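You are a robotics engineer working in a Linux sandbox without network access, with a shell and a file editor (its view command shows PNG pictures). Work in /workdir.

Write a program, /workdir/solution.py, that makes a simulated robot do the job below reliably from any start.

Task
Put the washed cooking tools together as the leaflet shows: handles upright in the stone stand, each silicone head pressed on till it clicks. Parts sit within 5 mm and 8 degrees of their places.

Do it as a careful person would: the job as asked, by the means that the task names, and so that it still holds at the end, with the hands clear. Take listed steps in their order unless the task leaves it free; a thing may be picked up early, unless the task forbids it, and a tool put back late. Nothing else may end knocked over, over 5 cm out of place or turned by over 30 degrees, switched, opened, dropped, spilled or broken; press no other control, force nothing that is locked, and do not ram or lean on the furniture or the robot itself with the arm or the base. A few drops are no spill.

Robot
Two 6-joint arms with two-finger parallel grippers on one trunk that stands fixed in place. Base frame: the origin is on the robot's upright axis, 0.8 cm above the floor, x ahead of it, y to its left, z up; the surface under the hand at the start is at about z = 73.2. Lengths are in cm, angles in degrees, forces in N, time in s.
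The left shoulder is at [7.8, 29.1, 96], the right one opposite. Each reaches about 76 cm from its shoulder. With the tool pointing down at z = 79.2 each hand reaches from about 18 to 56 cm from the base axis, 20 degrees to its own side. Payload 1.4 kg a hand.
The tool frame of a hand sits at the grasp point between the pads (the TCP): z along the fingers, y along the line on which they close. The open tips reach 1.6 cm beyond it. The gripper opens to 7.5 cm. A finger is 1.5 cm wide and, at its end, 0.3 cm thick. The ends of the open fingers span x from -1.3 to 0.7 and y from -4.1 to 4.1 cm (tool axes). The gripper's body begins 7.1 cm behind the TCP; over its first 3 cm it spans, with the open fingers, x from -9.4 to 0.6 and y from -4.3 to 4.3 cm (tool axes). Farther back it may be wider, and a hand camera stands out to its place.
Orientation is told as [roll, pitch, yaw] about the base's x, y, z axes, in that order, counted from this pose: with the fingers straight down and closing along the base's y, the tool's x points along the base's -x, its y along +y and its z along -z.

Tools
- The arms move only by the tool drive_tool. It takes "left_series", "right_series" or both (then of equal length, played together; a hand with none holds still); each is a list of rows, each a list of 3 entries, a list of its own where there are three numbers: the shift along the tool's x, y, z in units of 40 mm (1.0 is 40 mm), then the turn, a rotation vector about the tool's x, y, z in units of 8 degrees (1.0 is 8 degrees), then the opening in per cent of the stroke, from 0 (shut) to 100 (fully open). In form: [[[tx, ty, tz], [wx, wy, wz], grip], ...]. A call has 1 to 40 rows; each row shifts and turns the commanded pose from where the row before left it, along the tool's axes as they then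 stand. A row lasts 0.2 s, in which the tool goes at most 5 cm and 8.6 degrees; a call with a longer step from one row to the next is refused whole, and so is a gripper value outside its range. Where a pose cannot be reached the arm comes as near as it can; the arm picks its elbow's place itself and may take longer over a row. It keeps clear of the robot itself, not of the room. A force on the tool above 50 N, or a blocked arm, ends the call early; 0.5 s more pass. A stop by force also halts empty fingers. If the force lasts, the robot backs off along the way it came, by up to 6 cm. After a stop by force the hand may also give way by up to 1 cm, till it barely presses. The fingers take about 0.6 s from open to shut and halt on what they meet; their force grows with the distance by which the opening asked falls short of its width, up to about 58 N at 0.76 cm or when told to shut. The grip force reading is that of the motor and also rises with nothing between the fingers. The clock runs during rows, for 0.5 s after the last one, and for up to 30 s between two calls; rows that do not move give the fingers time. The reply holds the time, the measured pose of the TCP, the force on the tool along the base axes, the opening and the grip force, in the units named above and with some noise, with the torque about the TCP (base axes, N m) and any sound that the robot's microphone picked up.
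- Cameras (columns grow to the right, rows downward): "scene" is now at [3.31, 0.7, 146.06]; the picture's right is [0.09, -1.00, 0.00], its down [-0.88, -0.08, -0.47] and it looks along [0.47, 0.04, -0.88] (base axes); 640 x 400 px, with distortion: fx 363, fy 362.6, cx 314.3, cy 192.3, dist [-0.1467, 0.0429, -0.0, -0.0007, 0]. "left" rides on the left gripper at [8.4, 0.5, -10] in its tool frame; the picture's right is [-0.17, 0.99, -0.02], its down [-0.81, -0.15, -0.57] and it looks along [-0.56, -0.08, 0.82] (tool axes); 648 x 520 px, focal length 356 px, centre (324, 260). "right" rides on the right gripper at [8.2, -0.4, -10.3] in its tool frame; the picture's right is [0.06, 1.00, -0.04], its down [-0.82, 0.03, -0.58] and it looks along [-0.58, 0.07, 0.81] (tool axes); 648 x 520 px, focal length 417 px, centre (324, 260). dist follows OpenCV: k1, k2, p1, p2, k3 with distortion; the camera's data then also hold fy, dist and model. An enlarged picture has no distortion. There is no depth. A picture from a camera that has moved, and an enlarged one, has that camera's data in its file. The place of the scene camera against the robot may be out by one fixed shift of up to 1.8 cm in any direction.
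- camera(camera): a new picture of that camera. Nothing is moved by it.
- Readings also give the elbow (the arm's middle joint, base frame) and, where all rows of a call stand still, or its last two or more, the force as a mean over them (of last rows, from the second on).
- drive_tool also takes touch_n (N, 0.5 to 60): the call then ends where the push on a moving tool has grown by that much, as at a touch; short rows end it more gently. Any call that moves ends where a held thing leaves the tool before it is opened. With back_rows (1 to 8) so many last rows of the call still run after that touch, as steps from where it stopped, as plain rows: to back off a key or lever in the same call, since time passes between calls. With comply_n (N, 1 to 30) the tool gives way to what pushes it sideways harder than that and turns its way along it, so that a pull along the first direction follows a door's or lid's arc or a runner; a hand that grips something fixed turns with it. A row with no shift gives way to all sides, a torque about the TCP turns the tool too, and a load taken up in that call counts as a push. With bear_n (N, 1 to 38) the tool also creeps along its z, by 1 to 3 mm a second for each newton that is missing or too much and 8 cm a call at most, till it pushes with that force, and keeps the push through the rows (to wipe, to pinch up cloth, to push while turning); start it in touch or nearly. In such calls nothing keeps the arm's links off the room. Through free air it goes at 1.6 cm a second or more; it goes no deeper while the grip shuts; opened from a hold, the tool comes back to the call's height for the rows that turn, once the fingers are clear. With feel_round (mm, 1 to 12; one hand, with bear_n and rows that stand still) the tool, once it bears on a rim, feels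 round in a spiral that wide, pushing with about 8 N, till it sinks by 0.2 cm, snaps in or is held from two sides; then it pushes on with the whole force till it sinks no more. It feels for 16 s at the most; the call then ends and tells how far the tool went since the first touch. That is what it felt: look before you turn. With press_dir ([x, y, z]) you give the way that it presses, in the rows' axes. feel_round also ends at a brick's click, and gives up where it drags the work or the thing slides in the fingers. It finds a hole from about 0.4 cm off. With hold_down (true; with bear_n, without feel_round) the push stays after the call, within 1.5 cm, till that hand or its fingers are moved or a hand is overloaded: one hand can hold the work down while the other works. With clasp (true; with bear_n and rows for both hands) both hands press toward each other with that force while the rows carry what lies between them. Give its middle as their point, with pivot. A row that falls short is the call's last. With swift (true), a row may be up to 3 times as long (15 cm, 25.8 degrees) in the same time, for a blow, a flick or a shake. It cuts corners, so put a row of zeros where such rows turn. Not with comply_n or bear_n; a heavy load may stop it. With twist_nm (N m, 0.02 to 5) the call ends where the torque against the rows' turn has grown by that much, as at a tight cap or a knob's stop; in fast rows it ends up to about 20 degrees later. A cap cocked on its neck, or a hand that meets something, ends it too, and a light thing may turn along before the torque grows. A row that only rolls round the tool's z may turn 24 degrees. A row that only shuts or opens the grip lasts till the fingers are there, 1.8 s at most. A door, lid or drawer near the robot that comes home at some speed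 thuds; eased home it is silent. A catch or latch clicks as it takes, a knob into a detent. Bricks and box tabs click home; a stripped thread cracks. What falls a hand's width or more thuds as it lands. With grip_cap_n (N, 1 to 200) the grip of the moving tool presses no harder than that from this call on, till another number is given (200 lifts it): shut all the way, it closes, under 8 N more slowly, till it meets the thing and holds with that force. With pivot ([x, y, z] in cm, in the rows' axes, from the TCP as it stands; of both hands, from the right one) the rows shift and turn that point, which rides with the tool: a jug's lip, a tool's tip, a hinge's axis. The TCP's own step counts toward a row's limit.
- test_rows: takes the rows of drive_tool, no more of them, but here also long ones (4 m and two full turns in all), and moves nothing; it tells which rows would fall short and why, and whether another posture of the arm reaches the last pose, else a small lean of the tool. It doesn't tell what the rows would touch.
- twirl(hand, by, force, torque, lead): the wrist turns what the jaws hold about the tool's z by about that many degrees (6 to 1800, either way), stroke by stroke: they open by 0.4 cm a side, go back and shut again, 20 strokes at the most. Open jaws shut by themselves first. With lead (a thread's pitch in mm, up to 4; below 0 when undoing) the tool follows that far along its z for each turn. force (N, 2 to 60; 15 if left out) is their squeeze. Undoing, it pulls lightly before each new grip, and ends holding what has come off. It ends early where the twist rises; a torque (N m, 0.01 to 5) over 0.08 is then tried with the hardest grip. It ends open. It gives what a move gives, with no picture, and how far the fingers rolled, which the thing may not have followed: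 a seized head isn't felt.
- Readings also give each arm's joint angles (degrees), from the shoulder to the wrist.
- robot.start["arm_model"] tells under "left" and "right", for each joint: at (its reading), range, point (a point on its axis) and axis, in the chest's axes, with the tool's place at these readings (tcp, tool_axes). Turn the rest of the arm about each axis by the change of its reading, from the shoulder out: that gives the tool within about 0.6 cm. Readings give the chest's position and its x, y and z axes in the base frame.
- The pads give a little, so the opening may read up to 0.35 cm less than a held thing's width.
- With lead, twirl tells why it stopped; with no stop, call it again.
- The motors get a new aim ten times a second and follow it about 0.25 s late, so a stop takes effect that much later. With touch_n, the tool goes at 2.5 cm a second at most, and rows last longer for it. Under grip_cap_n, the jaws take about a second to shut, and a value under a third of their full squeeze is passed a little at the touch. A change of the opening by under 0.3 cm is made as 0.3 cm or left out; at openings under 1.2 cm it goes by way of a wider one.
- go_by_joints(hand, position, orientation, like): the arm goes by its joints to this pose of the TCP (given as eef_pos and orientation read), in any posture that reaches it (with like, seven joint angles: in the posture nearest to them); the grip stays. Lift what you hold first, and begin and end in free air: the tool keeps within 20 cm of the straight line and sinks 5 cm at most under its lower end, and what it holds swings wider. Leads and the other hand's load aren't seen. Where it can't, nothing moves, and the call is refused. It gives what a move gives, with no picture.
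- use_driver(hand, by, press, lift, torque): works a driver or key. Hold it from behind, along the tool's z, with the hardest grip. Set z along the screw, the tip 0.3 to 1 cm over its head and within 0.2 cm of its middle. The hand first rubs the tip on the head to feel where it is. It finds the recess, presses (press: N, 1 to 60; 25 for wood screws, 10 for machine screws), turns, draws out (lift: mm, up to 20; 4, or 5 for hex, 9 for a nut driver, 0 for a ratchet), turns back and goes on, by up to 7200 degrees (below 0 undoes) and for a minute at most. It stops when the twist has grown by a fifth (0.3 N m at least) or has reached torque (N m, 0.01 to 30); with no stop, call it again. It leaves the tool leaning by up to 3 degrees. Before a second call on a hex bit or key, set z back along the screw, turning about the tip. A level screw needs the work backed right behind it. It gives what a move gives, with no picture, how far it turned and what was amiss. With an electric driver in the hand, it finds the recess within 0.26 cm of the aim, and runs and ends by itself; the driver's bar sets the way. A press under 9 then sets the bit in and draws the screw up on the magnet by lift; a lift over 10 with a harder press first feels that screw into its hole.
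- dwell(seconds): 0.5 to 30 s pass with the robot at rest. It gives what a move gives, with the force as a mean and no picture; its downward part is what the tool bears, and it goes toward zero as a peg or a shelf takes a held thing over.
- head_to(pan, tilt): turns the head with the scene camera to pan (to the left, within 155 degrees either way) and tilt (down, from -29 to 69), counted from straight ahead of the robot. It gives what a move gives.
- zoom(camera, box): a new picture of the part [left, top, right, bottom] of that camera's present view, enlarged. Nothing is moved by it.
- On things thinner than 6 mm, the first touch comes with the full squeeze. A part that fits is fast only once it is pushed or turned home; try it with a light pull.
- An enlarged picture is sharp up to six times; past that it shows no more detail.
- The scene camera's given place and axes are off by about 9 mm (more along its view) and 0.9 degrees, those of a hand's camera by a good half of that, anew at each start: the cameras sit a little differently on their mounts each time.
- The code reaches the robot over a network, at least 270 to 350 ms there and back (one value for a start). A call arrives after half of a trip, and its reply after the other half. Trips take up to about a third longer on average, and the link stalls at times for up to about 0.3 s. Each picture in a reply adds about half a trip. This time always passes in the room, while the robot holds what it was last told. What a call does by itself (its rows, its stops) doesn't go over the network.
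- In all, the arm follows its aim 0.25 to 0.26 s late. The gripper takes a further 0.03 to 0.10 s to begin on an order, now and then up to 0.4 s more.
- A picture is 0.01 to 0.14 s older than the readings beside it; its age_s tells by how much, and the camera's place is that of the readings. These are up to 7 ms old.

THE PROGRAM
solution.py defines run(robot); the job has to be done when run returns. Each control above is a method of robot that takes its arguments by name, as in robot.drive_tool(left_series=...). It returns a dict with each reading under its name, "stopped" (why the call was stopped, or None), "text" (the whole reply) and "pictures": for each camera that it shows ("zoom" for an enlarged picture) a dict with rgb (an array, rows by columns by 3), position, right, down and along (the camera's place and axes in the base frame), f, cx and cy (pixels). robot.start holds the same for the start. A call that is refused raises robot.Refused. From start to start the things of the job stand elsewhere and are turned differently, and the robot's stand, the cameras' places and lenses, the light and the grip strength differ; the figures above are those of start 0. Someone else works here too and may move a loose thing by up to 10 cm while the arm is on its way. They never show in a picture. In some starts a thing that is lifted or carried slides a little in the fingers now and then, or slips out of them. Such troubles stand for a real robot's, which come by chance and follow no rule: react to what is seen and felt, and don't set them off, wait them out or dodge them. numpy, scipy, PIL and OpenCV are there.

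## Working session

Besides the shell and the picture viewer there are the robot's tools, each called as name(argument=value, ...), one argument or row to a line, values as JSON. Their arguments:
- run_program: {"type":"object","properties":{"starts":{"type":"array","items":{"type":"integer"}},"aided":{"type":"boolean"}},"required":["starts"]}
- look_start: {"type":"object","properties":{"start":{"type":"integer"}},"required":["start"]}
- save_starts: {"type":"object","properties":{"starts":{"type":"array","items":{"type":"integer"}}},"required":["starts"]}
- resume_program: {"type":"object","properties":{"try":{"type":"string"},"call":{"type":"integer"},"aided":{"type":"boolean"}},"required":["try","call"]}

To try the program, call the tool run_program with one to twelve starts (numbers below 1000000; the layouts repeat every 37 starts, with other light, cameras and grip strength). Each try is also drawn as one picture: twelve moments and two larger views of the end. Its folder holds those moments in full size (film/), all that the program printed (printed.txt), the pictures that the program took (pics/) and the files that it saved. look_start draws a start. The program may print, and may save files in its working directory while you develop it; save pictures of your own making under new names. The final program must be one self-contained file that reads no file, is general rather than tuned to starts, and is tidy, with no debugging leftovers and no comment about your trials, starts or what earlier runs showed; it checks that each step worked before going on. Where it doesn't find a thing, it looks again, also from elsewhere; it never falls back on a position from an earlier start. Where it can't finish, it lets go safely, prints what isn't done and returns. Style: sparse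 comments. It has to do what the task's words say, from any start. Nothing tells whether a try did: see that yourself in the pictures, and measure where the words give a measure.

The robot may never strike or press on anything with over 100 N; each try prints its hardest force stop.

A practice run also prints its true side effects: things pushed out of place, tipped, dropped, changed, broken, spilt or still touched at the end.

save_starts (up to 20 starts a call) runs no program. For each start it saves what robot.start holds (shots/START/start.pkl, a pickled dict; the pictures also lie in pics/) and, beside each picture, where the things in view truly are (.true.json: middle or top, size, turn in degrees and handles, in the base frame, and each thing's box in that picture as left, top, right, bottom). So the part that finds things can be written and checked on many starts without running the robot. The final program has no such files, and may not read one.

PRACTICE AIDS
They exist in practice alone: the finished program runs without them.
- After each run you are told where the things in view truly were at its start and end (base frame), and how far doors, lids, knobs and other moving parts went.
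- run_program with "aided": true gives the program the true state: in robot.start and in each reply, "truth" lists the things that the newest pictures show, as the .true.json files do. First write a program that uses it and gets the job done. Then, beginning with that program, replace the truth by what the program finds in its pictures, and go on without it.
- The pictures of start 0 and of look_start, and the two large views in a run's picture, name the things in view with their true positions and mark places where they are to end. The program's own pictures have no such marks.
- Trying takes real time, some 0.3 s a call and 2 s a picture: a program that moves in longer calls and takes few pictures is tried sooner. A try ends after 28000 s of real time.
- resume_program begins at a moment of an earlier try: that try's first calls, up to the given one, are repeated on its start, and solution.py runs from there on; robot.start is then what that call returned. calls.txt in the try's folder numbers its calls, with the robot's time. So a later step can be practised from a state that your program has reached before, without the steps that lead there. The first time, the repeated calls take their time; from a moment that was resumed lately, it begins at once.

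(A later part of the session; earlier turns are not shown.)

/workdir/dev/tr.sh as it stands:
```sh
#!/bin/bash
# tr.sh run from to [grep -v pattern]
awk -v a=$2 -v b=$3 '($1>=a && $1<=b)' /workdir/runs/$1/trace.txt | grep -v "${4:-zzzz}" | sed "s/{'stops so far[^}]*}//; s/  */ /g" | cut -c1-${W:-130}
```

run_program(
  starts=[80,62,78,61,81,82,83,84,85,86,87,88],
)

```text
start 80: the program ran to its end; ended at 1033 s after 696 calls; force stops 0; side effects: none; picture: runs/027_start80/film.png
truly, at the start (base frame, cm): stone utensil stand middle [43.6, 13.3, 75.8], turned 74.0 degrees; beech handle middle [45.1, 50.0, 76.7], turned -88.0 degrees; beech handle middle [45.9, 46.4, 76.7], turned 98.0 degrees; beech handle middle [46.6, 41.6, 76.7], turned 98.0 degrees; beech handle middle [47.4, 35.8, 76.7], turned 90.0 degrees; pink spatula head middle [52.2, -18.0, 79.7], turned -91.0 degrees; green turner head middle [40.2, -12.5, 79.8], turned -76.0 degrees; yellow scraper head middle [45.2, -8.9, 75.5], turned 13.0 degrees; blue brush head middle [36.7, -17.9, 75.3], turned 155.0 degrees; ribbed drying board middle [46.7, 44.0, 74.9], turned -82.0 degrees; pegged drying board middle [45.5, -15.7, 75.1], turned -76.0 degrees; leaflet middle [73.6, 22.2, 87.0], turned -86.0 degrees
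truly, at the end (base frame, cm): stone utensil stand middle [43.6, 13.3, 75.8], turned 74.0 degrees; beech handle middle [46.5, 23.3, 83.7], turned -106.0 degrees; beech handle middle [40.7, 3.2, 83.7], turned -109.0 degrees; beech handle middle [44.5, 16.6, 83.7], turned -105.0 degrees; beech handle middle [42.6, 9.9, 83.7], turned -107.0 degrees; pink spatula head middle [40.7, 3.2, 94.9], turned -108.0 degrees; green turner head middle [42.6, 9.9, 95.0], turned -107.0 degrees; yellow scraper head middle [44.5, 16.6, 94.9], turned -105.0 degrees; blue brush head middle [46.6, 23.3, 94.4], turned -106.0 degrees; ribbed drying board middle [46.7, 44.0, 74.9], turned -82.0 degrees; pegged drying board middle [45.5, -15.7, 75.1], turned -76.0 degrees
All four tools are put together.
calls 696 pics 243 robot 1031.1 real 1615 cpu 102

start 62: the program ran to its end; ended at 1112 s after 707 calls; force stops 0; side effects: none; picture: runs/027_start62/film.png
truly, at the start (base frame, cm): stone utensil stand middle [48.9, 10.0, 75.7], turned 83.0 degrees; beech handle middle [41.8, 51.1, 76.3], turned 133.0 degrees; beech handle middle [44.7, 46.7, 76.3], turned 118.0 degrees; beech handle middle [49.3, 43.3, 76.3], turned -57.0 degrees; beech handle middle [50.4, 39.4, 76.3], turned -51.0 degrees; pink spatula head middle [54.3, -22.9, 79.4], turned 89.0 degrees; green turner head middle [46.1, -14.4, 79.4], turned -91.0 degrees; yellow scraper head middle [42.7, -15.3, 75.4], turned 176.0 degrees; blue brush head middle [52.7, -15.8, 75.5], turned 32.0 degrees; ribbed drying board middle [47.2, 46.5, 74.8], turned -61.0 degrees; pegged drying board middle [50.2, -18.7, 75.0], turned -91.0 degrees
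truly, at the end (base frame, cm): stone utensil stand middle [48.9, 10.0, 75.7], turned 83.0 degrees; beech handle middle [47.7, 0.1, 83.1], turned -97.0 degrees; beech handle middle [48.6, 6.8, 83.1], turned -97.0 degrees; beech handle middle [49.4, 13.2, 83.1], turned -97.0 degrees; beech handle middle [50.1, 20.0, 83.1], turned -95.0 degrees; pink spatula head middle [47.7, 0.1, 93.8], turned 83.0 degrees; green turner head middle [48.6, 6.8, 93.8], turned -98.0 degrees; yellow scraper head middle [49.3, 13.3, 93.7], turned 83.0 degrees; blue brush head middle [50.1, 20.0, 93.3], turned 87.0 degrees; ribbed drying board middle [47.2, 46.5, 74.8], turned -61.0 degrees; pegged drying board middle [50.2, -18.7, 75.0], turned -91.0 degrees
All four tools are put together.
calls 707 pics 235 robot 1109.3 real 1646 cpu 94

start 78: the program ran to its end; ended at 1150 s after 787 calls; force stops 0; side effects: none; picture: runs/027_start78/film.png
truly, at the start (base frame, cm): stone utensil stand middle [48.3, 9.3, 76.5], turned -35.0 degrees; beech handle middle [51.5, 52.4, 77.1], turned -103.0 degrees; beech handle middle [49.7, 47.5, 77.1], turned -111.0 degrees; beech handle middle [48.4, 41.8, 77.1], turned -112.0 degrees; beech handle middle [44.3, 37.5, 77.1], turned -108.0 degrees; pink spatula head middle [46.6, -28.1, 80.7], turned 55.0 degrees; green turner head middle [44.8, -15.0, 80.7], turned -127.0 degrees; yellow scraper head middle [44.1, -24.8, 76.2], turned -43.0 degrees; blue brush head middle [39.3, -16.8, 76.2], turned -127.0 degrees; ribbed drying board middle [48.1, 45.8, 75.4], turned -110.0 degrees; pegged drying board middle [45.7, -21.5, 75.8], turned -127.0 degrees
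truly, at the end (base frame, cm): stone utensil stand middle [48.3, 9.3, 76.5], turned -35.0 degrees; beech handle middle [45.2, 11.4, 84.9], turned -34.0 degrees; beech handle middle [39.0, 15.8, 84.9], turned 145.0 degrees; beech handle middle [57.4, 2.9, 84.9], turned 144.0 degrees; beech handle middle [51.3, 7.2, 84.9], turned 145.0 degrees; pink spatula head middle [39.0, 15.8, 96.9], turned 145.0 degrees; green turner head middle [45.1, 11.4, 97.0], turned -34.0 degrees; yellow scraper head middle [51.3, 7.2, 96.9], turned 145.0 degrees; blue brush head middle [57.4, 2.9, 96.3], turned 145.0 degrees; ribbed drying board middle [48.1, 45.8, 75.4], turned -110.0 degrees; pegged drying board middle [45.7, -21.4, 75.8], turned -127.0 degrees
Setback: green is not home yet
All four tools are put together.
calls 787 pics 273 robot 1148.1 real 1714 cpu 87

start 61: the program ran to its end; ended at 869 s after 597 calls; force stops 0; side effects: none; picture: runs/027_start61/film.png
truly, at the start (base frame, cm): stone utensil stand middle [42.8, -10.9, 75.7], turned 39.0 degrees; beech handle middle [44.7, 35.4, 76.4], turned -96.0 degrees; beech handle middle [45.3, 31.6, 76.4], turned -93.0 degrees; beech handle middle [43.9, 27.5, 76.4], turned -90.0 degrees; beech handle middle [44.4, 23.2, 76.4], turned -81.0 degrees; pink spatula head middle [49.3, -43.8, 79.9], turned 107.0 degrees; green turner head middle [40.3, -33.7, 80.0], turned -85.0 degrees; yellow scraper head middle [42.3, -48.8, 75.0], turned -127.0 degrees; blue brush head middle [37.2, -29.8, 75.4], turned -88.0 degrees; ribbed drying board middle [44.3, 29.7, 74.6], turned -90.0 degrees; pegged drying board middle [45.5, -38.1, 75.0], turned -85.0 degrees
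truly, at the end (base frame, cm): stone utensil stand middle [42.9, -10.9, 75.7], turned 39.0 degrees; beech handle middle [33.9, -18.0, 84.3], turned -141.0 degrees; beech handle middle [39.9, -13.2, 84.3], turned -142.0 degrees; beech handle middle [45.8, -8.5, 84.3], turned -142.0 degrees; beech handle middle [51.8, -3.8, 84.3], turned -142.0 degrees; pink spatula head middle [51.8, -3.8, 96.4], turned -143.0 degrees; green turner head middle [45.8, -8.5, 96.5], turned 38.0 degrees; yellow scraper head middle [39.9, -13.2, 96.4], turned 39.0 degrees; blue brush head middle [33.9, -18.1, 95.9], turned 39.0 degrees; pegged drying board middle [45.5, -38.1, 75.0], turned -85.0 degrees; ribbed drying board middle [44.3, 29.7, 74.6], turned -90.0 degrees
All four tools are put together.
calls 597 pics 210 robot 866.5 real 1313 cpu 72

start 81: the program ran to its end; ended at 1072 s after 733 calls; force stops 0; side effects: none; picture: runs/027_start81/film.png
truly, at the start (base frame, cm): stone utensil stand middle [45.3, -2.0, 76.6], turned 24.0 degrees; beech handle middle [46.0, 46.0, 77.5], turned -109.0 degrees; beech handle middle [44.8, 40.7, 77.5], turned 74.0 degrees; beech handle middle [46.1, 34.7, 77.5], turned 64.0 degrees; beech handle middle [41.6, 29.5, 77.5], turned 60.0 degrees; pink spatula head middle [36.6, -35.5, 80.5], turned 55.0 degrees; green turner head middle [33.7, -26.1, 80.5], turned -113.0 degrees; yellow scraper head middle [41.9, -25.4, 76.3], turned -143.0 degrees; blue brush head middle [26.9, -36.1, 76.5], turned -126.0 degrees; pegged drying board middle [36.0, -31.8, 76.0], turned -113.0 degrees; ribbed drying board middle [44.5, 38.0, 75.8], turned -106.0 degrees
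truly, at the end (base frame, cm): stone utensil stand middle [45.3, -2.0, 76.6], turned 24.0 degrees; beech handle middle [48.4, -0.6, 84.4], turned -157.0 degrees; beech handle middle [35.8, -6.1, 84.4], turned -156.0 degrees; beech handle middle [54.8, 2.2, 84.4], turned -156.0 degrees; beech handle middle [42.1, -3.4, 84.4], turned -157.0 degrees; pink spatula head middle [54.8, 2.2, 95.4], turned 24.0 degrees; green turner head middle [48.4, -0.6, 95.5], turned -158.0 degrees; yellow scraper head middle [42.1, -3.4, 95.4], turned -157.0 degrees; blue brush head middle [35.9, -6.2, 94.9], turned -155.0 degrees; pegged drying board middle [36.0, -31.8, 76.0], turned -113.0 degrees; ribbed drying board middle [44.5, 38.0, 75.8], turned -106.0 degrees; checked napkin middle [62.3, -57.6, 76.7], its own corners [[69.4, -56.4, 75.6], [64.9, -64.9, 74.7], [55.7, -56.8, 74.7], [64.8, -46.7, 75.0]], 17% lying open
All four tools are put together.
calls 733 pics 261 robot 1070.2 real 1635 cpu 80

start 82: the program ran to its end; ended at 1026 s after 690 calls; force stops 0; side effects: none; picture: runs/027_start82/film.png
truly, at the start (base frame, cm): stone utensil stand middle [50.2, -0.3, 75.8], turned 161.0 degrees; beech handle middle [46.2, 46.4, 76.7], turned -80.0 degrees; beech handle middle [47.6, 41.0, 76.7], turned -80.0 degrees; beech handle middle [47.0, 37.0, 76.7], turned -74.0 degrees; beech handle middle [49.5, 29.5, 76.7], turned -91.0 degrees; pink spatula head middle [55.7, -33.0, 79.6], turned 116.0 degrees; green turner head middle [45.6, -24.2, 79.6], turned -76.0 degrees; yellow scraper head middle [48.8, -20.7, 75.4], turned -87.0 degrees; blue brush head middle [42.4, -34.3, 74.9], turned 19.0 degrees; ribbed drying board middle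 [47.4, 38.2, 74.9], turned -75.0 degrees; pegged drying board middle [50.7, -27.4, 75.1], turned -76.0 degrees
truly, at the end (base frame, cm): stone utensil stand middle [50.2, -0.3, 75.8], turned 161.0 degrees; beech handle middle [40.5, 3.0, 83.4], turned -19.0 degrees; beech handle middle [47.0, 0.8, 83.4], turned -19.0 degrees; beech handle middle [53.5, -1.4, 83.4], turned 161.0 degrees; beech handle middle [60.0, -3.5, 83.4], turned 162.0 degrees; pink spatula head middle [60.0, -3.5, 94.4], turned 163.0 degrees; green turner head middle [53.5, -1.4, 94.4], turned -18.0 degrees; yellow scraper head middle [47.0, 0.8, 94.3], turned 162.0 degrees; blue brush head middle [40.5, 3.0, 93.8], turned 163.0 degrees; ribbed drying board middle [47.4, 38.2, 74.9], turned -75.0 degrees; pegged drying board middle [50.8, -27.3, 75.1], turned -76.0 degrees
Setback: blue has slid in the fingers
All four tools are put together.
calls 690 pics 250 robot 1023.3 real 1560 cpu 80

start 83: the program ran to its end; ended at 1115 s after 728 calls; force stops 0; side effects: none; picture: runs/027_start83/film.png
truly, at the start (base frame, cm): stone utensil stand middle [59.3, -2.5, 76.7], turned 72.0 degrees; beech handle middle [47.7, 35.2, 77.3], turned -55.0 degrees; beech handle middle [51.8, 32.4, 77.3], turned -62.0 degrees; beech handle middle [53.5, 29.2, 77.3], turned -57.0 degrees; beech handle middle [55.7, 26.1, 77.3], turned -61.0 degrees; pink spatula head middle [58.4, -34.7, 80.5], turned 78.0 degrees; green turner head middle [50.2, -25.8, 80.5], turned -100.0 degrees; yellow scraper head middle [44.7, -22.7, 75.8], turned -29.0 degrees; blue brush head middle [52.8, -31.7, 76.5], turned 7.0 degrees; ribbed drying board middle [53.4, 30.9, 75.7], turned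 -56.0 degrees; pegged drying board middle [53.7, -30.7, 76.0], turned -100.0 degrees
truly, at the end (base frame, cm): stone utensil stand middle [59.3, -2.5, 76.7], turned 72.0 degrees; beech handle middle [62.4, 7.3, 84.3], turned -109.0 degrees; beech handle middle [60.4, 0.8, 84.3], turned -108.0 degrees; beech handle middle [58.3, -5.7, 84.3], turned 72.0 degrees; beech handle middle [56.1, -12.3, 84.3], turned -109.0 degrees; pink spatula head middle [56.1, -12.3, 95.2], turned 71.0 degrees; green turner head middle [58.3, -5.7, 95.3], turned -108.0 degrees; yellow scraper head middle [60.4, 0.8, 95.2], turned -109.0 degrees; blue brush head middle [62.5, 7.3, 94.7], turned 72.0 degrees; ribbed drying board middle [53.4, 30.9, 75.7], turned -56.0 degrees; pegged drying board middle [53.7, -30.7, 76.0], turned -100.0 degrees
Setback: green is not home yet
All four tools are put together.
calls 728 pics 252 robot 1112.3 real 1792 cpu 88

start 84: the program ran to its end; ended at 1093 s after 750 calls; force stops 0; side effects: none; picture: runs/027_start84/film.png
truly, at the start (base frame, cm): stone utensil stand middle [36.8, -12.4, 76.5], turned -78.0 degrees; beech handle middle [45.8, 32.5, 77.2], turned -115.0 degrees; beech handle middle [44.7, 26.6, 77.2], turned -118.0 degrees; beech handle middle [42.4, 20.5, 77.2], turned -96.0 degrees; beech handle middle [41.6, 16.6, 77.2], turned -93.0 degrees; pink spatula head middle [40.9, -44.0, 80.5], turned 90.0 degrees; green turner head middle [34.3, -35.3, 80.6], turned -92.0 degrees; yellow scraper head middle [48.9, -41.9, 75.9], turned 86.0 degrees; blue brush head middle [28.5, -31.5, 75.7], turned 4.0 degrees; pegged drying board middle [38.7, -40.0, 75.8], turned -92.0 degrees; ribbed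 drying board middle [43.5, 24.0, 75.5], turned -107.0 degrees
truly, at the end (base frame, cm): stone utensil stand middle [36.9, -12.4, 76.5], turned -77.0 degrees; beech handle middle [34.5, -1.8, 84.6], turned -78.0 degrees; beech handle middle [39.3, -22.9, 84.6], turned -79.0 degrees; beech handle middle [36.0, -8.9, 84.6], turned -77.0 degrees; beech handle middle [37.7, -15.9, 84.6], turned -77.0 degrees; pink spatula head middle [39.3, -22.9, 96.2], turned 101.0 degrees; green turner head middle [37.7, -15.8, 96.2], turned -77.0 degrees; yellow scraper head middle [36.0, -8.9, 96.1], turned 104.0 degrees; blue brush head middle [34.5, -1.8, 95.6], turned 102.0 degrees; pegged drying board middle [38.7, -40.0, 75.8], turned -92.0 degrees; ribbed drying board middle [43.5, 24.0, 75.5], turned -107.0 degrees
Setback: handle 4 has slid in the fingers
All four tools are put together.
calls 750 pics 280 robot 1090.7 real 1712 cpu 162

start 85: the program ran to its end; ended at 1444 s after 933 calls; force stops 1, the hardest at 59 N; side effects: none; picture: runs/027_start85/film.png
truly, at the start (base frame, cm): stone utensil stand middle [52.0, -14.2, 75.2], turned 15.0 degrees; beech handle middle [58.8, 33.7, 75.7], turned 111.0 degrees; beech handle middle [58.5, 27.6, 75.8], turned -91.0 degrees; beech handle middle [58.6, 23.0, 75.8], turned 92.0 degrees; beech handle middle [60.3, 16.7, 75.7], turned 85.0 degrees; pink spatula head middle [56.0, -41.7, 79.1], turned 101.0 degrees; green turner head middle [47.4, -31.4, 79.2], turned -86.0 degrees; yellow scraper head middle [51.8, -41.4, 74.8], turned 17.0 degrees; blue brush head middle [45.6, -44.4, 75.0], turned 1.0 degrees; pegged drying board middle [52.1, -35.5, 74.5], turned -86.0 degrees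; ribbed drying board middle [59.0, 25.2, 74.2], turned -88.0 degrees
truly, at the end (base frame, cm): stone utensil stand middle [52.0, -14.2, 75.2], turned 15.0 degrees; beech handle middle [62.1, -11.5, 83.1], turned -166.0 degrees; beech handle middle [55.3, -13.3, 83.1], turned -165.0 degrees; beech handle middle [48.6, -15.1, 83.1], turned 13.0 degrees; beech handle middle [41.8, -16.9, 83.1], turned 18.0 degrees; pink spatula head middle [41.8, -16.9, 94.3], turned -164.0 degrees; green turner head middle [48.6, -15.1, 94.4], turned -167.0 degrees; yellow scraper head middle [55.3, -13.3, 94.3], turned -166.0 degrees; blue brush head middle [62.1, -11.4, 93.8], turned -166.0 degrees; pegged drying board middle [52.0, -35.6, 74.5], turned -86.0 degrees; ribbed drying board middle [59.0, 25.2, 74.2], turned -88.0 degrees
Setback: stopped in row 9 (right hand): the held thing left the tool
Setback: not where it was: handle 4
Setback: the right arm does not reach
Setback: stopped in row 21 (left hand): the force on the tool passed its limit at 59 N (the readings are from after the stop)
Setback: the right arm does not reach
Setback: not where it was: handle 4
Setback: yellow has slid in the fingers
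All four tools are put together.
calls 933 pics 351 robot 1441.2 real 2009 cpu 107

start 86: the program ran to its end; ended at 1270 s after 814 calls; force stops 0; side effects: none; picture: runs/027_start86/film.png
truly, at the start (base frame, cm): stone utensil stand middle [54.2, 11.7, 75.9], turned -55.0 degrees; beech handle middle [49.6, 52.0, 76.4], turned -89.0 degrees; beech handle middle [48.4, 48.2, 76.4], turned -91.0 degrees; beech handle middle [46.5, 43.1, 76.4], turned -81.0 degrees; beech handle middle [50.8, 37.2, 76.4], turned -88.0 degrees; pink spatula head middle [56.8, -21.3, 80.2], turned 108.0 degrees; green turner head middle [47.3, -14.6, 80.3], turned -84.0 degrees; yellow scraper head middle [50.9, -13.3, 75.6], turned -13.0 degrees; blue brush head middle [45.4, -9.1, 75.4], turned -16.0 degrees; ribbed drying board middle [49.1, 45.8, 74.8], turned -83.0 degrees; pegged drying board middle [52.5, -18.9, 75.2], turned -84.0 degrees
truly, at the end (base frame, cm): stone utensil stand middle [54.2, 11.7, 75.9], turned -55.0 degrees; beech handle middle [56.3, 8.6, 84.5], turned -54.0 degrees; beech handle middle [52.0, 14.8, 84.5], turned 125.0 degrees; beech handle middle [60.8, 2.4, 84.5], turned -55.0 degrees; beech handle middle [47.5, 21.1, 84.5], turned 126.0 degrees; pink spatula head middle [47.5, 21.1, 96.8], turned 126.0 degrees; green turner head middle [52.0, 14.8, 96.8], turned -55.0 degrees; yellow scraper head middle [56.3, 8.6, 96.7], turned -54.0 degrees; blue brush head middle [60.7, 2.3, 96.2], turned -55.0 degrees; ribbed drying board middle [49.1, 45.8, 74.8], turned -83.0 degrees; pegged drying board middle [52.5, -18.9, 75.2], turned -84.0 degrees
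Setback: handle 1 has slid in the fingers
All four tools are put together.
calls 814 pics 287 robot 1267.4 real 1916 cpu 83

start 87: the program ran to its end; ended at 1035 s after 676 calls; force stops 0; side effects: none; picture: runs/027_start87/film.png
truly, at the start (base frame, cm): stone utensil stand middle [47.7, -7.6, 76.4], turned -34.0 degrees; beech handle middle [46.5, 34.1, 77.2], turned -87.0 degrees; beech handle middle [47.6, 30.7, 77.2], turned -87.0 degrees; beech handle middle [48.8, 25.3, 77.2], turned -81.0 degrees; beech handle middle [47.5, 20.3, 77.2], turned -86.0 degrees; pink spatula head middle [54.4, -41.2, 80.4], turned 101.0 degrees; green turner head middle [44.7, -32.3, 80.5], turned -78.0 degrees; yellow scraper head middle [59.4, -37.6, 76.1], turned 49.0 degrees; blue brush head middle [42.3, -44.0, 76.2], turned -31.0 degrees; ribbed drying board middle [48.1, 28.3, 75.5], turned -87.0 degrees; pegged drying board middle [50.0, -35.7, 75.7], turned -78.0 degrees
truly, at the end (base frame, cm): stone utensil stand middle [47.7, -7.6, 76.4], turned -34.0 degrees; beech handle middle [50.7, -9.6, 84.5], turned -36.0 degrees; beech handle middle [56.6, -13.5, 84.5], turned -31.0 degrees; beech handle middle [44.7, -5.6, 84.5], turned 147.0 degrees; beech handle middle [38.9, -1.6, 84.5], turned -34.0 degrees; pink spatula head middle [56.6, -13.5, 95.8], turned 149.0 degrees; green turner head middle [50.6, -9.6, 95.9], turned -36.0 degrees; yellow scraper head middle [44.7, -5.6, 95.8], turned 147.0 degrees; blue brush head middle [39.1, -1.4, 95.3], turned 146.0 degrees; pegged drying board middle [50.0, -35.7, 75.7], turned -78.0 degrees; ribbed drying board middle [48.1, 28.3, 75.5], turned -87.0 degrees
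All four tools are put together.
calls 676 pics 243 robot 1032.3 real 1594 cpu 107

start 88: the program ran to its end; ended at 1072 s after 732 calls; force stops 0; side effects: none; picture: runs/027_start88/film.png
truly, at the start (base frame, cm): stone utensil stand middle [50.8, 7.2, 76.7], turned 146.0 degrees; beech handle middle [39.4, 52.1, 77.3], turned -42.0 degrees; beech handle middle [42.6, 47.5, 77.3], turned -51.0 degrees; beech handle middle [44.8, 44.4, 77.3], turned -46.0 degrees; beech handle middle [47.7, 39.4, 77.3], turned -48.0 degrees; pink spatula head middle [53.9, -21.0, 80.9], turned 98.0 degrees; green turner head middle [44.6, -13.0, 81.0], turned -80.0 degrees; yellow scraper head middle [41.6, -22.1, 76.3], turned -38.0 degrees; blue brush head middle [49.2, -11.7, 76.5], turned -169.0 degrees; ribbed drying board middle [44.3, 46.0, 75.6], turned -51.0 degrees; pegged drying board middle [50.1, -16.9, 76.0], turned -80.0 degrees
truly, at the end (base frame, cm): stone utensil stand middle [50.8, 7.2, 76.7], turned 146.0 degrees; beech handle middle [47.6, 9.3, 85.3], turned -33.0 degrees; beech handle middle [60.2, 0.8, 85.3], turned 146.0 degrees; beech handle middle [53.9, 5.1, 85.3], turned -33.0 degrees; beech handle middle [41.4, 13.6, 85.3], turned -36.0 degrees; pink spatula head middle [41.4, 13.6, 97.4], turned 143.0 degrees; green turner head middle [47.6, 9.3, 97.5], turned -33.0 degrees; yellow scraper head middle [53.9, 5.1, 97.4], turned 147.0 degrees; blue brush head middle [60.2, 0.8, 96.8], turned 146.0 degrees; ribbed drying board middle [44.3, 46.0, 75.6], turned -51.0 degrees; pegged drying board middle [50.5, -17.0, 76.0], turned -80.0 degrees
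Setback: yellow has slid in the fingers
All four tools are put together.
calls 732 pics 259 robot 1070.1 real 1715 cpu 88
```

```bash
cd /workdir && grep "TROUBLE" runs/027_start85/trace.txt | cut -c1-120; n=$(grep -m1 "TROUBLE" runs/027_start85/trace.txt | awk '{print $1}'); W=190 sh dev/tr.sh 027_start85 $((n-6)) $((n+125)) "fit \|AT \|LEAN"
```

```text
 186   332 TROUBLE stopped in row 9 (right hand): the held thing left the tool
 358   580 TROUBLE not where it was: handle 4
 379   622 TROUBLE the right arm does not reach
 388   641 TROUBLE stopped in row 21 (left hand): the force on the tool passed its limit at 59 N (the readings are from 
 399   661 TROUBLE the right arm does not reach
 410   681 TROUBLE not where it was: handle 4
 722  1133 TROUBLE yellow has slid in the fingers
 182 322 HOLD [-0.07 0.05 0.21] [-1.1 -0.1 -1.8]
 182 322 PASS_ON handle 4
 182 322 ENTER handle 4
 183 327 . l 13 [ 31.1 42. 100. ] lag [ 0. -0.13 0.03 0.17 0.31 0. ] F [2.1, 1.1, 1.2] g 3.43 GAP 2.1 2.1@0 6.0 
 186 332 TROUBLE stopped in row 9 (right hand): the held thing left the tool
 186 332 . r 12 [52.6 -7. 96.8] lag [ 0.05 -0.02 0.13 -0.03 -0.07 -0.01] F [-4.6, -1.8, -2.6] g 0.0 GAP 6.4 2.6@11 2.6 
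 186 332 WITHDRAW
 187 333 . r 2 [52.6 -7. 96.8] lag [ 0.05 -0.02 0.15 -0.05 -0.07 -0.01] F [-3.4, -3.1, -1.2] g 0.0 
 187 333 CATCH_UP
 191 333 FIND_PARTS ['handle 4']
 192 340 . r 15 [ 31. -42. 100.] lag [ 0.01 0.14 -0.2 0.27 -0.11 -0.09] F [2.7, -0.8, 1.5] g 0.0 GAP 7.2 6.3@14 6.3 
 198 349 . r 12 [ 38.1 -13. 90.1] lag [ 0.13 0.56 -0.23 -0.39 -0.19 0.29] F [-1.7, 0.0, 1.5] g 7.49 GAP 6.4 6.4@0 7.8 
 200 353 . r 12 [ 49.1 -11. 92.1] lag [ 0.03 0.37 -0.34 0.36 -0.43 0.13] F [-5.2, -0.7, -0.7] g 7.49 GAP 7.7 5.9@11 5.9 
 202 357 . r 12 [39.6 -1.8 91.8] lag [ 0.04 -0.24 0.04 0.11 0.11 -0.29] F [-1.3, -0.6, -2.4] g 7.49 GAP 5.9 5.6@11 5.6 
 203 357 PICK handle 1
 204 363 . r 15 [ 30.8 -42. 100.1] lag [ 0.04 0.51 -0.12 -0.36 -0.35 -0.43] F [2.7, -1.7, 2.0] g 7.49 GAP 5.6 5.6@0 6.3 
 206 366 . l 2 [ 31.1 42. 100. ] lag [-0.04 -0.15 0.03 0.2 0.3 -0.04] F [0.2, 0.8, -0.6] g 3.43 
 206 366 TAKE left handle 1 w9.2/105d
 207 369 . l 12 [56.1 27.7 83. ] lag [-0.05 0.11 0.27 -0.31 0.48 0.25] F [-7.2, 0.2, 0.1] g 3.43 GAP 6.0 5.3@11 5.3 
 210 372 . l 2 [56.4 27.6 83.5] lag [-0.12 -0.44 0.95 -0.37 0.32 0. ] F [-5.3, -0.1, 0.2] g 3.43 
 211 374 . l 6 [57.4 27.5 79.9] lag [-0.05 0.08 0.52 -0.47 0.37 0.17] F [-2.9, 0.3, 0.3] g 3.43 
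 214 376 . l 2 [57.6 27.3 79.5] lag [-0.18 -0.11 0.73 -0.52 0.12 0.05] F [-5.8, -0.3, 0.3] g 3.43 
 215 378 . l 3 [57.7 27.3 78.9] lag [-0.19 0.15 0.32 -0.29 0.21 -0.02] F [0.6, -0.4, 1.6] g 3.43 
 216 379 . l 3 [57.9 27.3 78.2] lag [-0.12 0.08 0.39 -0.31 0.35 0.08] F [2.1, 0.1, 0.9] g 3.43 
 217 381 . l 3 [58.1 27.3 77.5] lag [-0.08 0.04 0.38 -0.07 0.48 0.16] F [0.6, -0.8, 0.0] g 3.43 
 218 382 . l 1 [57.9 27.4 77.2] lag [-0.21 -0.18 0.43 -0.1 0.17 -0.09] F [-3.4, 0.5, 0.3] g 3.43 
 219 383 . l 1 [58. 27.5 77.3] lag [-0.16 -0.27 0.68 -0.05 0.25 -0.14] F [0.1, -0.9, 0.4] g 3.43 
 220 384 . l 1 [57.8 27.5 77.1] lag [-0.11 -0.4 0.57 -0.21 0.28 -0.09] F [7.8, -1.3, -0.7] g 3.43 
 221 385 . l 1 [57.9 27.5 77.3] lag [-0.16 -0.26 0.52 -0.1 0.29 -0.04] F [-1.6, 0.4, -0.3] g 3.43 
 222 386 . l 2 [57.9 27.4 77.3] lag [-0.18 -0.27 0.52 -0.1 0.28 -0.06] F [-2.4, 0.1, -1.2] g 2.22 
 223 388 . l 2 [57.9 27.5 77.3] lag [-0.12 -0.23 0.43 -0.04 0.27 -0.09] F [-2.5, 0.1, 0.1] g 1.76 
 223 388 GRIP width 1.86 read 1.76 force 55
 224 390 . l 7 [58.3 27.3 83.4] lag [-0.22 -1.16 2.4 -1.14 -0.01 -0.02] F [-7.7, 0.6, -1.8] g 1.76 
 226 390 HOLD [-0.05 0.01 0.02] [-0.6 0. 0.1]
 226 390 PASS_ON handle 1
 227 396 . l 16 [42.1 -2.1 87.1] lag [-0.22 0.15 0.08 0.05 -0.46 -0.74] F [0.2, -0.2, 2.2] g 1.76 GAP 6.0 5.4@3 7.6 
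 228 398 . r 2 [ 30.9 -42. 100.1] lag [ 0.2 0.1 0.21 -0.4 -0.04 -0.09] F [-1.2, 1.5, -2.6] g 2.65 
 228 398 TAKE right handle 1 t14.6/30d
 229 401 . r 13 [ 38.9 -12.3 90.3] lag [ 0.14 0.09 0.57 -1.3 -0.12 0.4 ] F [-2.5, 0.0, 0.9] g 2.65 GAP 6.5 2.1@11 2.4 
 232 401 HOLD [-0.15 -0.02 0.03] [-2. 0.5 0.7]
 233 405 . r 6 [41.3 -9.3 88.9] lag [ 0.11 0.06 0.22 -0.89 0.27 0.06] F [-3.7, -0.4, 1.3] g 2.65 
 236 405 HOLD [-0.15 -0.02 0.06] [-2.2 0.4 0.6]
 237 408 . r 2 [41.6 -8.8 88.7] lag [ 0.03 0.11 0.28 -0.77 0.29 0.23] F [-4.0, -2.3, 1.1] g 2.65 
 238 410 . r 2 [41.8 -8.4 88.5] lag [ 0.09 0.43 0.05 -1.14 0.43 0.39] F [-2.3, -1.7, 2.0] g 2.65 
 239 411 . r 3 [42.3 -7.9 88.2] lag [ 0.02 0.33 0.02 -0.83 0.11 0.33] F [-2.2, -0.6, 2.1] g 2.65 
 240 412 . r 2 [42.7 -7.5 87.9] lag [ 0.13 0.27 -0.03 -0.87 0.14 0.22] F [-5.4, -0.7, 2.6] g 2.65 
 241 414 . r 1 [42.9 -7.4 88.1] lag [ 0.15 0.16 0.34 -1.13 0.38 0.38] F [-1.4, -0.4, -0.3] g 2.65 
 242 415 . r 2 [42.9 -7.2 88.1] lag [-0.15 0.17 -0.03 -0.24 -0.26 0.12] F [0.0, -1.0, 2.0] g 1.56 
 243 416 . r 2 [43. -7.3 88. ] lag [-0.08 0.11 0.18 -0.61 -0.39 0.07] F [-2.7, -0.3, 0.2] g 1.09 
 243 416 GRIP width 1.18 read 1.09 force 55
 244 418 . l 2 [42.1 -2.2 87.2] lag [-0.29 0.16 0.08 0.1 -0.49 -0.5 ] F [-1.7, 2.1, 1.3] g 3.43 
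 245 420 . l 5 [41.6 0.3 89.2] lag [-0.2 -0.26 0.48 0.22 -0.38 -0.11] F [3.3, -2.6, -1.0] g 3.43 
 248 420 HOLD [0.35 0.05 0.44] [-0.8 0.2 -1.3]
 248 420 PASS_ON handle 1
 248 420 ENTER handle 1
 249 426 . l 17 [31.3 41.9 99.8] lag [-0.17 -0.43 0.01 0.37 0.48 0.22] F [-1.4, -1.5, -3.3] g 3.43 GAP 2.6 2.6@0 6.0 
 251 431 . r 15 [ 55.2 -13.9 93.7] lag [-0.07 -0.32 0.97 -0.39 0.27 -0.13] F [-2.6, -0.2, -1.5] g 1.05 GAP 7.4 2.6@14 2.6 
 251 431 WATCH left
 252 436 . l 17 [50.9 1.6 86.2] lag [ 0.01 0.22 0.25 -0.68 -0.16 0.04] F [-4.9, 1.7, 0.2] g 7.45 GAP 6.0 6.0@0 7.7 
 255 436 HOLD [0.23 0.06 0.24] [0.6 0.4 0.5]
 255 436 MISS handle 1 [ 0.46 -0.24 5.46] [ 0. -1.3 -1.4] doubt 0.040
 256 439 . r 5 [ 55.3 -14.1 91.9] lag [-0.16 -0.39 0.64 -0.94 -0.36 -0.51] F [5.7, 2.3, 1.4] g 1.05 
 257 440 . r 1 [ 55.5 -14.1 91.9] lag [-0.04 -0.01 -0.22 -0.32 -0.05 -0.15] F [5.5, 2.1, 0.4] g 1.05 
 260 440 HOLD [ 0.31 0.04 -0.17] [0.4 0.6 0.1]
 260 440 MISS handle 1 [0.24 0.1 3.82] [ 0. -0.3 0. ] doubt 0.044
 261 444 . r 1 [ 55.6 -14. 92. ] lag [-0.11 0.38 -0.24 -0.5 -0.18 -0.21] F [-9.3, -3.8, -1.5] g 1.05 
 262 445 . r 1 [ 55.8 -14. 91.7] lag [ 0.01 0.23 0.18 -0.66 -0.13 -0.11] F [-0.9, -0.5, 1.9] g 1.05 
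 263 446 . r 1 [ 55.7 -13.9 91.4] lag [-0.04 0.14 0.13 -0.52 -0.1 -0.06] F [3.4, 1.5, 1.9] g 1.05 
 264 447 . r 1 [ 55.7 -13.9 91.1] lag [-0.06 -0.01 0.11 -0.46 -0.11 -0.08] F [3.8, 1.1, 1.1] g 1.05 
 265 448 . r 1 [ 55.6 -14. 90.8] lag [-0.07 0.12 -0.34 -0.14 -0.12 -0.09] F [6.5, 1.5, 0.6] g 1.05 
 266 449 . r 1 [ 55.7 -14. 90.7] lag [-0.04 0.01 0.15 -0.52 -0.15 -0.15] F [1.9, 0.2, 0.6] g 1.05 
 267 450 . r 1 [ 55.7 -14. 90.4] lag [ 0.01 -0.04 0.2 -0.61 -0.02 -0.11] F [-2.4, -0.9, -0.7] g 1.05 
 268 451 . r 1 [ 55.7 -14. 90.4] lag [ 0.01 0.11 0.29 -0.65 0.02 -0.02] F [1.5, 0.0, 1.3] g 1.05 
 269 452 . r 1 [ 55.7 -13.9 90. ] lag [-0.05 0.02 0.18 -0.45 -0.01 -0.07] F [1.3, 0.7, 1.1] g 1.05 
 272 452 HOLD [ 0.24 0.03 -0.32] [0.2 0.3 0.1]
 272 452 MISS handle 1 [-0.06 0.03 2.14] [-0. 0.2 0.1] doubt 0.051
 272 452 PRESS handle 1
 273 456 . r 5 [ 55.6 -14. 88.2] lag [ 0. 0.09 0.28 -0.58 0. 0. ] F [0.7, 0.1, 2.2] g 1.05 
 274 457 . r 1 [ 55.7 -14. 88. ] lag [ 0.03 0.35 -0.24 -0.12 -0.04 -0.06] F [-5.0, -1.6, -0.4] g 1.05 
 275 458 . r 1 [ 55.6 -13.9 87.9] lag [-0. 0.57 -0.75 0.37 -0.02 0. ] F [-5.6, -1.9, -0.5] g 1.05 
 275 458 STAND_UP handle 1
 275 458 LET_GO handle 1
 276 460 . r 2 [ 55.7 -13.8 87.9] lag [-0.08 0.39 -0.48 0.28 -0.05 -0.06] F [-0.1, -0.3, 0.2] g 2.77 
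 277 462 . r 8 [ 52.6 -14.8 93.3] lag [ 0.16 -0.21 -0.09 0.41 0.17 0.31] F [3.3, -0.6, 0.0] g 2.77 
 280 462 MISS handle 1 [0.01 0.02 0.08] [-0.4 -0.1 -0. ] doubt 0.028
 280 462 PICK handle 3
 281 469 . l 17 [ 31.3 42. 100. ] lag [-0.04 -0.12 0.02 0.53 0.61 0.42] F [2.9, 0.3, 1.5] g 7.45 GAP 7.7 6.0@16 6.0 
 282 473 . r 13 [ 31.3 -42.1 100.1] lag [-0.25 -0.5 0.65 0.08 -0.27 -0.53] F [3.1, -0.1, 2.2] g 2.77 GAP 2.4 2.4@0 6.4 
 284 475 . l 2 [ 31.2 41.9 100. ] lag [-0.05 -0.13 0.04 0.23 0.6 0.23] F [1.9, 0.8, 2.2] g 3.31 
 284 475 TAKE left handle 3 w3.0/60u
 285 479 . l 14 [60.9 22.9 82.5] lag [-0.28 -0.03 0.83 -0.95 0.29 0.05] F [-8.2, 1.4, 0.2] g 3.31 GAP 6.0 4.5@13 4.5 
 289 482 . l 2 [61.1 23.1 82.8] lag [-0.07 -0.16 0.04 0.17 0.15 0.19] F [-3.4, 0.2, -1.0] g 3.31 
 290 485 . l 6 [62.9 23.3 79.5] lag [ 0.08 0.29 -0.21 -0.25 0.06 0.13] F [-7.3, 0.6, 0.3] g 3.31 
 293 487 . l 2 [63.2 23.3 79.1] lag [-0.03 0.24 -0.12 -0.04 -0.07 -0.09] F [-8.8, 1.3, 0.6] g 3.31 
 294 488 . l 2 [63.7 23.2 78.7] lag [-0.07 0.28 0.05 -0.07 -0.02 -0.1 ] F [-0.5, 0.0, 0.9] g 3.31 
 295 490 . l 3 [64. 23.2 78.1] lag [-0.06 0.31 -0.08 -0. -0.02 -0.09] F [-7.2, 0.5, 0.9] g 3.31 
 296 491 . l 3 [64.2 23.1 77.5] lag [-0.15 0.44 -0.36 -0.01 -0.14 -0.17] F [-7.0, 0.6, 0.7] g 3.31 
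 297 492 . l 1 [64.2 23.2 77.3] lag [-0.1 0.44 -0.38 -0.17 -0.08 -0.14] F [-6.4, -0.4, 2.3] g 3.31 
 298 494 . l 2 [64.3 23.2 77.4] lag [-0.12 0.3 -0.04 -0.18 -0.08 -0.23] F [0.0, 1.3, 2.0] g 2.22 
 299 495 . l 2 [64.3 23.2 77.3] lag [-0.15 0.46 -0.42 0.15 -0.11 -0.24] F [6.2, -0.6, 2.3] g 1.76 
 299 495 GRIP width 1.85 read 1.76 force 55
 300 498 . l 7 [64.4 23.2 83.2] lag [-0.01 -0.44 0.44 -0. -0. -0.01] F [8.8, -1.6, -1.7] g 1.76 
 302 498 HOLD [0.4 0.04 0.43] [-0.6 3.1 -0.2]
 302 498 PASS_ON handle 3
 303 502 . l 10 [42.3 11.3 89.2] lag [ 0.05 0.22 -0.6 0.8 0.07 0.37] F [6.1, -2.3, 0.5] g 1.76 GAP 7.1 5.8@9 5.8 
 304 504 . r 2 [ 31.3 -42.1 100.1] lag [-0.21 -0.44 0.6 0.08 -0.32 -0.4 ] F [2.8, 0.5, 1.3] g 2.77 
 304 504 TAKE right handle 3 t14.6/30d
 305 509 . r 23 [32.7 -1. 91.7] lag [ 0.27 -0.16 0.06 -0.47 0.22 0.05] F [0.6, -1.1, 1.0] g 2.77 GAP 6.5 2.3@22 2.3 
 308 509 HOLD [ 0.18 0.06 -0.1 ] [ 0.5 0.4 -0.6]
 309 512 . r 4 [32.6 -0.6 92.4] lag [ 0.25 -0.13 -0.04 -0.19 0.22 -0.08] F [1.7, 1.7, -0.5] g 2.77 
 310 515 . r 6 [34. 2.8 91.2] lag [ 0.19 0.56 0.11 -1.59 0.44 0.15] F [-0.9, -1.8, 1.2] g 2.77 
```

```bash
cd /workdir && cat src/scout.py
```

```text
from route import *

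# ---- Keeping track of things ----

TILES = [(46, 2), (43, 40), (43, -34)]
XS, YS = range(26, 75, 12), range(-54, 67, 12)


class Scout:
    def __init__(self, rig):
        self.rig, self.world, self.moved = rig, rig.world, []

    def middle(self, name):
        return self.world.place(name)[:3, 3]

    def tour(self, hand, targets, count, floor=13.0):
        """Pictures of some points by a hand's camera, from unlike sides and in unlike postures."""
        world, stops = self.world, []

        def cost(q, lines):
            fresh = np.min([norm(unit(lines) - side).clip(0, 0.8) + 0.02 * norm((q - p) * SWING).clip(0, 55)
                            for p, side in stops] + [np.full(len(q), 2.0)], 0)
            way = norm((q - world.joints[hand]) * SWING)
            return 0.04 * norm(lines) + 3 * (unit(lines)[:, 2] + 0.72).clip(0) + 0.013 * way - fresh

        views = []
        for _ in range(count):
            q = viewpoint(world, hand, targets, 24, cost, floor)
            if q is not None:
                self.rig.travel(hand, q, floor)
                stops.append((q, unit(targets.mean(0) - self.rig.lens(hand)[:3, 3])))
                views.append(self.rig.look(hand))
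        return views

    def glance(self, ahead=0):
        return [view for x, y in TILES for view in self.rig.looks(["scene"], (x + ahead, y, TABLE_GUESS + 2), 20)]

    def overviews(self):
        """Sets of pictures of the whole table: from the head, from the hands, from the head turned another way."""
        for pan, tilt, ahead in ((4, 53, 0), (-4, 48, 12)):
            self.rig.park(floor=13)
            self.rig.turn_head(pan, tilt)
            yield self.glance(ahead)
            for hand, side in SIDE.items():
                self.rig.park(floor=13)
                places = grid([45 + ahead], [8 * side, 36 * side], TABLE_GUESS + 8)
                yield [view for place in places for view in self.tour(hand, place[None], 1, 20)]

    def close_ups(self, points, count):
        hand = min(SIDE, key=lambda hand: 20 * bool(self.world.held(hand)) - SIDE[hand] * points[:, 1].mean())
        self.rig.park(OTHER[hand], floor=13)
        return self.tour(hand, points, count)

    def find_stand(self, *at_hand):
        world = self.world
        for views in itertools.chain(at_hand, self.overviews()):
            if "stand" in world.holder:
                old = world.place("stand")
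                places = grid(old[0, 3] + [-6, 6], old[1, 3] + [-6, 6], old[2, 3])
                turns, cm = turn(UP, np.arange(-60, 61, 3)) @ old[:3, :3], [0.8, 0.8, 0.05]
                guesses = distinct(scan(world, views, "stand", turns, places, 8), 8)
            else:
                guesses, cm = [T for view in views for T in stand_guesses(world, view)], 1.5
            found = best_fit(world, views, "stand", guesses, cm, [0.05, 0.05, 2], 0.55)
            if found and measure(world, views, "stand", 0.55):
                return views
        raise Trouble("the stand is not in sight")

    def find_leaflet(self):
        """Gives a picture that shows the leaflet, if there is one."""
        for side in (0, 20, -20):
            view = self.rig.look("scene", self.middle("stand") + [27, side, 9], 32)
            if view and spot_leaflet(self.world, view) and measure(self.world, [view], "leaflet", 0.45):
                return view
        return None

    def find_parts(self, names):
        world = self.world
        for views in self.overviews():
            for name in names:
                world.forget(name)
            for _, alike in itertools.groupby(names, lambda name: SHAPES[name].colour):
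                spot_parts(world, views, list(alike), XS, YS)
            rough = [name for name in names if name in world.holder]
            while rough:
                group = [name for name in rough if norm(self.middle(name) - self.middle(rough[0])) < 25]
                rough, points = [name for name in rough if name not in group], np.array([self.middle(n) for n in group])
                close = views + self.close_ups(points, 3)
                for name in group:
                    pin_down(world, close, name)
                if "board" not in world.holder and sum(name in HEADS and name in world.holder for name in group) > 1:
                    spot_board(world, close, points.mean(0))
            names = [name for name in names if name not in world.holder]
            if not names:
                return

    def survey(self):
        """Finds everything, learns the arms' errors on the stand, and gives what the leaflet says."""
        world, rig = self.world, self.rig
        for hand in SIDE:
            measure(world, [rig.plain[hand]], hand, 0.5)
        balance_white(world, self.find_stand()[0])
        leaflet = self.find_leaflet() or next(filter(None, (self.find_leaflet() for _ in self.overviews())), None)
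        if not leaflet:
            raise Trouble("the leaflet is not in sight")
        plan = read_leaflet(world, leaflet)
        for hand in SIDE:
            for view in self.tour(hand, apply(world.place("stand"), SHAPES["stand"].holes), 5):
                if measure(world, [view], "stand", 0.55):
                    balance_white(world, view)
            rig.park(hand, floor=13)
        self.find_parts(PARTS)
        return plan

    def catch_up(self):
        """Checks all that is not in a hand, and finds again what is not at its place."""
        world, views = self.world, self.glance() + self.rig.looks(["scene"], self.middle("stand") + 8 * UP, 20)
        if "stand" in self.moved or not self.confirm(views, "stand"):
            views = self.find_stand(views)
        missed = [name for name in PARTS
                  if name in world.lying() and (name in self.moved or not self.confirm(views, name))]
        self.moved = []
        for name in missed:
            if not (world.holder.get(name) and self.confirm(self.close_ups(self.middle(name)[None], 2), name, 1, 0.5)):
                world.forget(name)
        lost = [name for name in PARTS if name not in world.holder]
        if lost:
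            self.find_parts(lost)

    def miss(self, *names):
        self.moved += names
        raise Trouble("not where it was: " + ", ".join(names))

    def loosen(self, name, amount=1.0):
        """Allows for what a thing may have done since it was last seen: slide, rock in its seat or slip in the hand."""
        world = self.world
        if world.holder[name] in SIDE:
            covariance = spread([0.25, 0.02, 0.25], [0.5, 3, 0.5], inv(world.value[name]))
        elif world.holder[name]:
            covariance = spread(0.02, 0.7, shift(foot(world, name)))
        else:
            covariance = spread(0.15, 1.5) if name in PARTS else spread([0.2, 0.2, 0], [0, 0, 0.8])
        world.blur(name, covariance * amount ** 2)
        if world.holder[name] in HANDLES:
            self.loosen(world.holder[name], amount)

    def confirm(self, views, name, amount=0.3, least=0.65):
        """Measures a thing again; false if it should show in the views and does not."""
        for more, needed in ((amount, 0.8), (1.5, 0.75), (4, least)):
            before = self.world.P.copy()
            self.loosen(name, more)
            fit = fair_fit(self.world, views, name)
            if fit.quality >= needed:
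                fit.accept()
                return True
            self.world.P = before
            if fit.count < 45:
                return True
        return False

    def review(self, views, point, radius):
        """Checks the things that lie free near a point."""
        world = self.world
        near = [name for name, holder in world.holder.items()
                if not holder and box_gaps(np.append(point, radius)[None], world.boxes([name]))[0] < 0]
        gone = [name for name in near if not self.confirm(views, name, least=0.62)]
        if "board" in gone:
            spot_board(world, views, self.middle("board"))
        if "leaflet" in gone:
            self.find_leaflet()
        if set(gone) - {"board", "leaflet"}:
            self.miss(*gone)

    def watch(self, hand, targets, across, shun=None):
        """Brings a hand's camera to see some points from the side, square to a direction."""
        def cost(q, lines):
            way = norm((q - self.world.joints[hand]) * SWING)
            steep = (-unit(lines)[:, 2] - 0.55).clip(0)
            return 0.035 * norm(lines) + 1.5 * (unit(lines) @ unit(across)) ** 2 + 2.5 * steep + 0.002 * way

        q = viewpoint(self.world, hand, targets, 20, cost, shun=shun)
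        if q is not None:
            self.rig.travel(hand, q)

    def check_hold(self, name, amount=1.0, point=None):
        """Measures a part in the hand with all three cameras, and gives their pictures."""
        world, rig = self.world, self.rig
        hand, point = world.holder[name], self.middle(name) if point is None else point
        views = [rig.look(hand)] + rig.looks(["scene", OTHER[hand]], point, 12)
        if not self.confirm(views, name, amount, 0.7):
            self.search_hand(name)
            raise Trouble(f"{name} has slid in the fingers")
        return views

    def search_hand(self, name):
        world, rig = self.world, self.rig
        hand, held = world.holder[name], world.value[name]
        T, closing = world.place(hand), abs(held[1, :3])
        guesses = [pose(turn(LEFT, angle)) @ held @ shift(UP * slide)
                   for angle in range(-90, 91, 15) for slide in (-1.5, 0, 1.5)]
        rig.park(OTHER[hand])
        for across in (T[:3, 2], T[:3, 0]):
            self.watch(OTHER[hand], np.array([self.middle(name), T[:3, 3] + 2 * T[:3, 2]]), across)
            views = [rig.look(OTHER[hand]), rig.look(hand)] + rig.looks(["scene"], T[:3, 3], 16)
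            if self.confirm(views, name, 1, 0.75):
                return
            if best_fit(world, views, name, guesses, 0.7 - 0.5 * closing, 3 + 5 * closing, 0.55, hand):
                world.put(name, world.value[name], 0.1, 1, hand)
                if self.confirm(views, name):
                    return
                world.put(name, held, 0.1, 2, hand)
```

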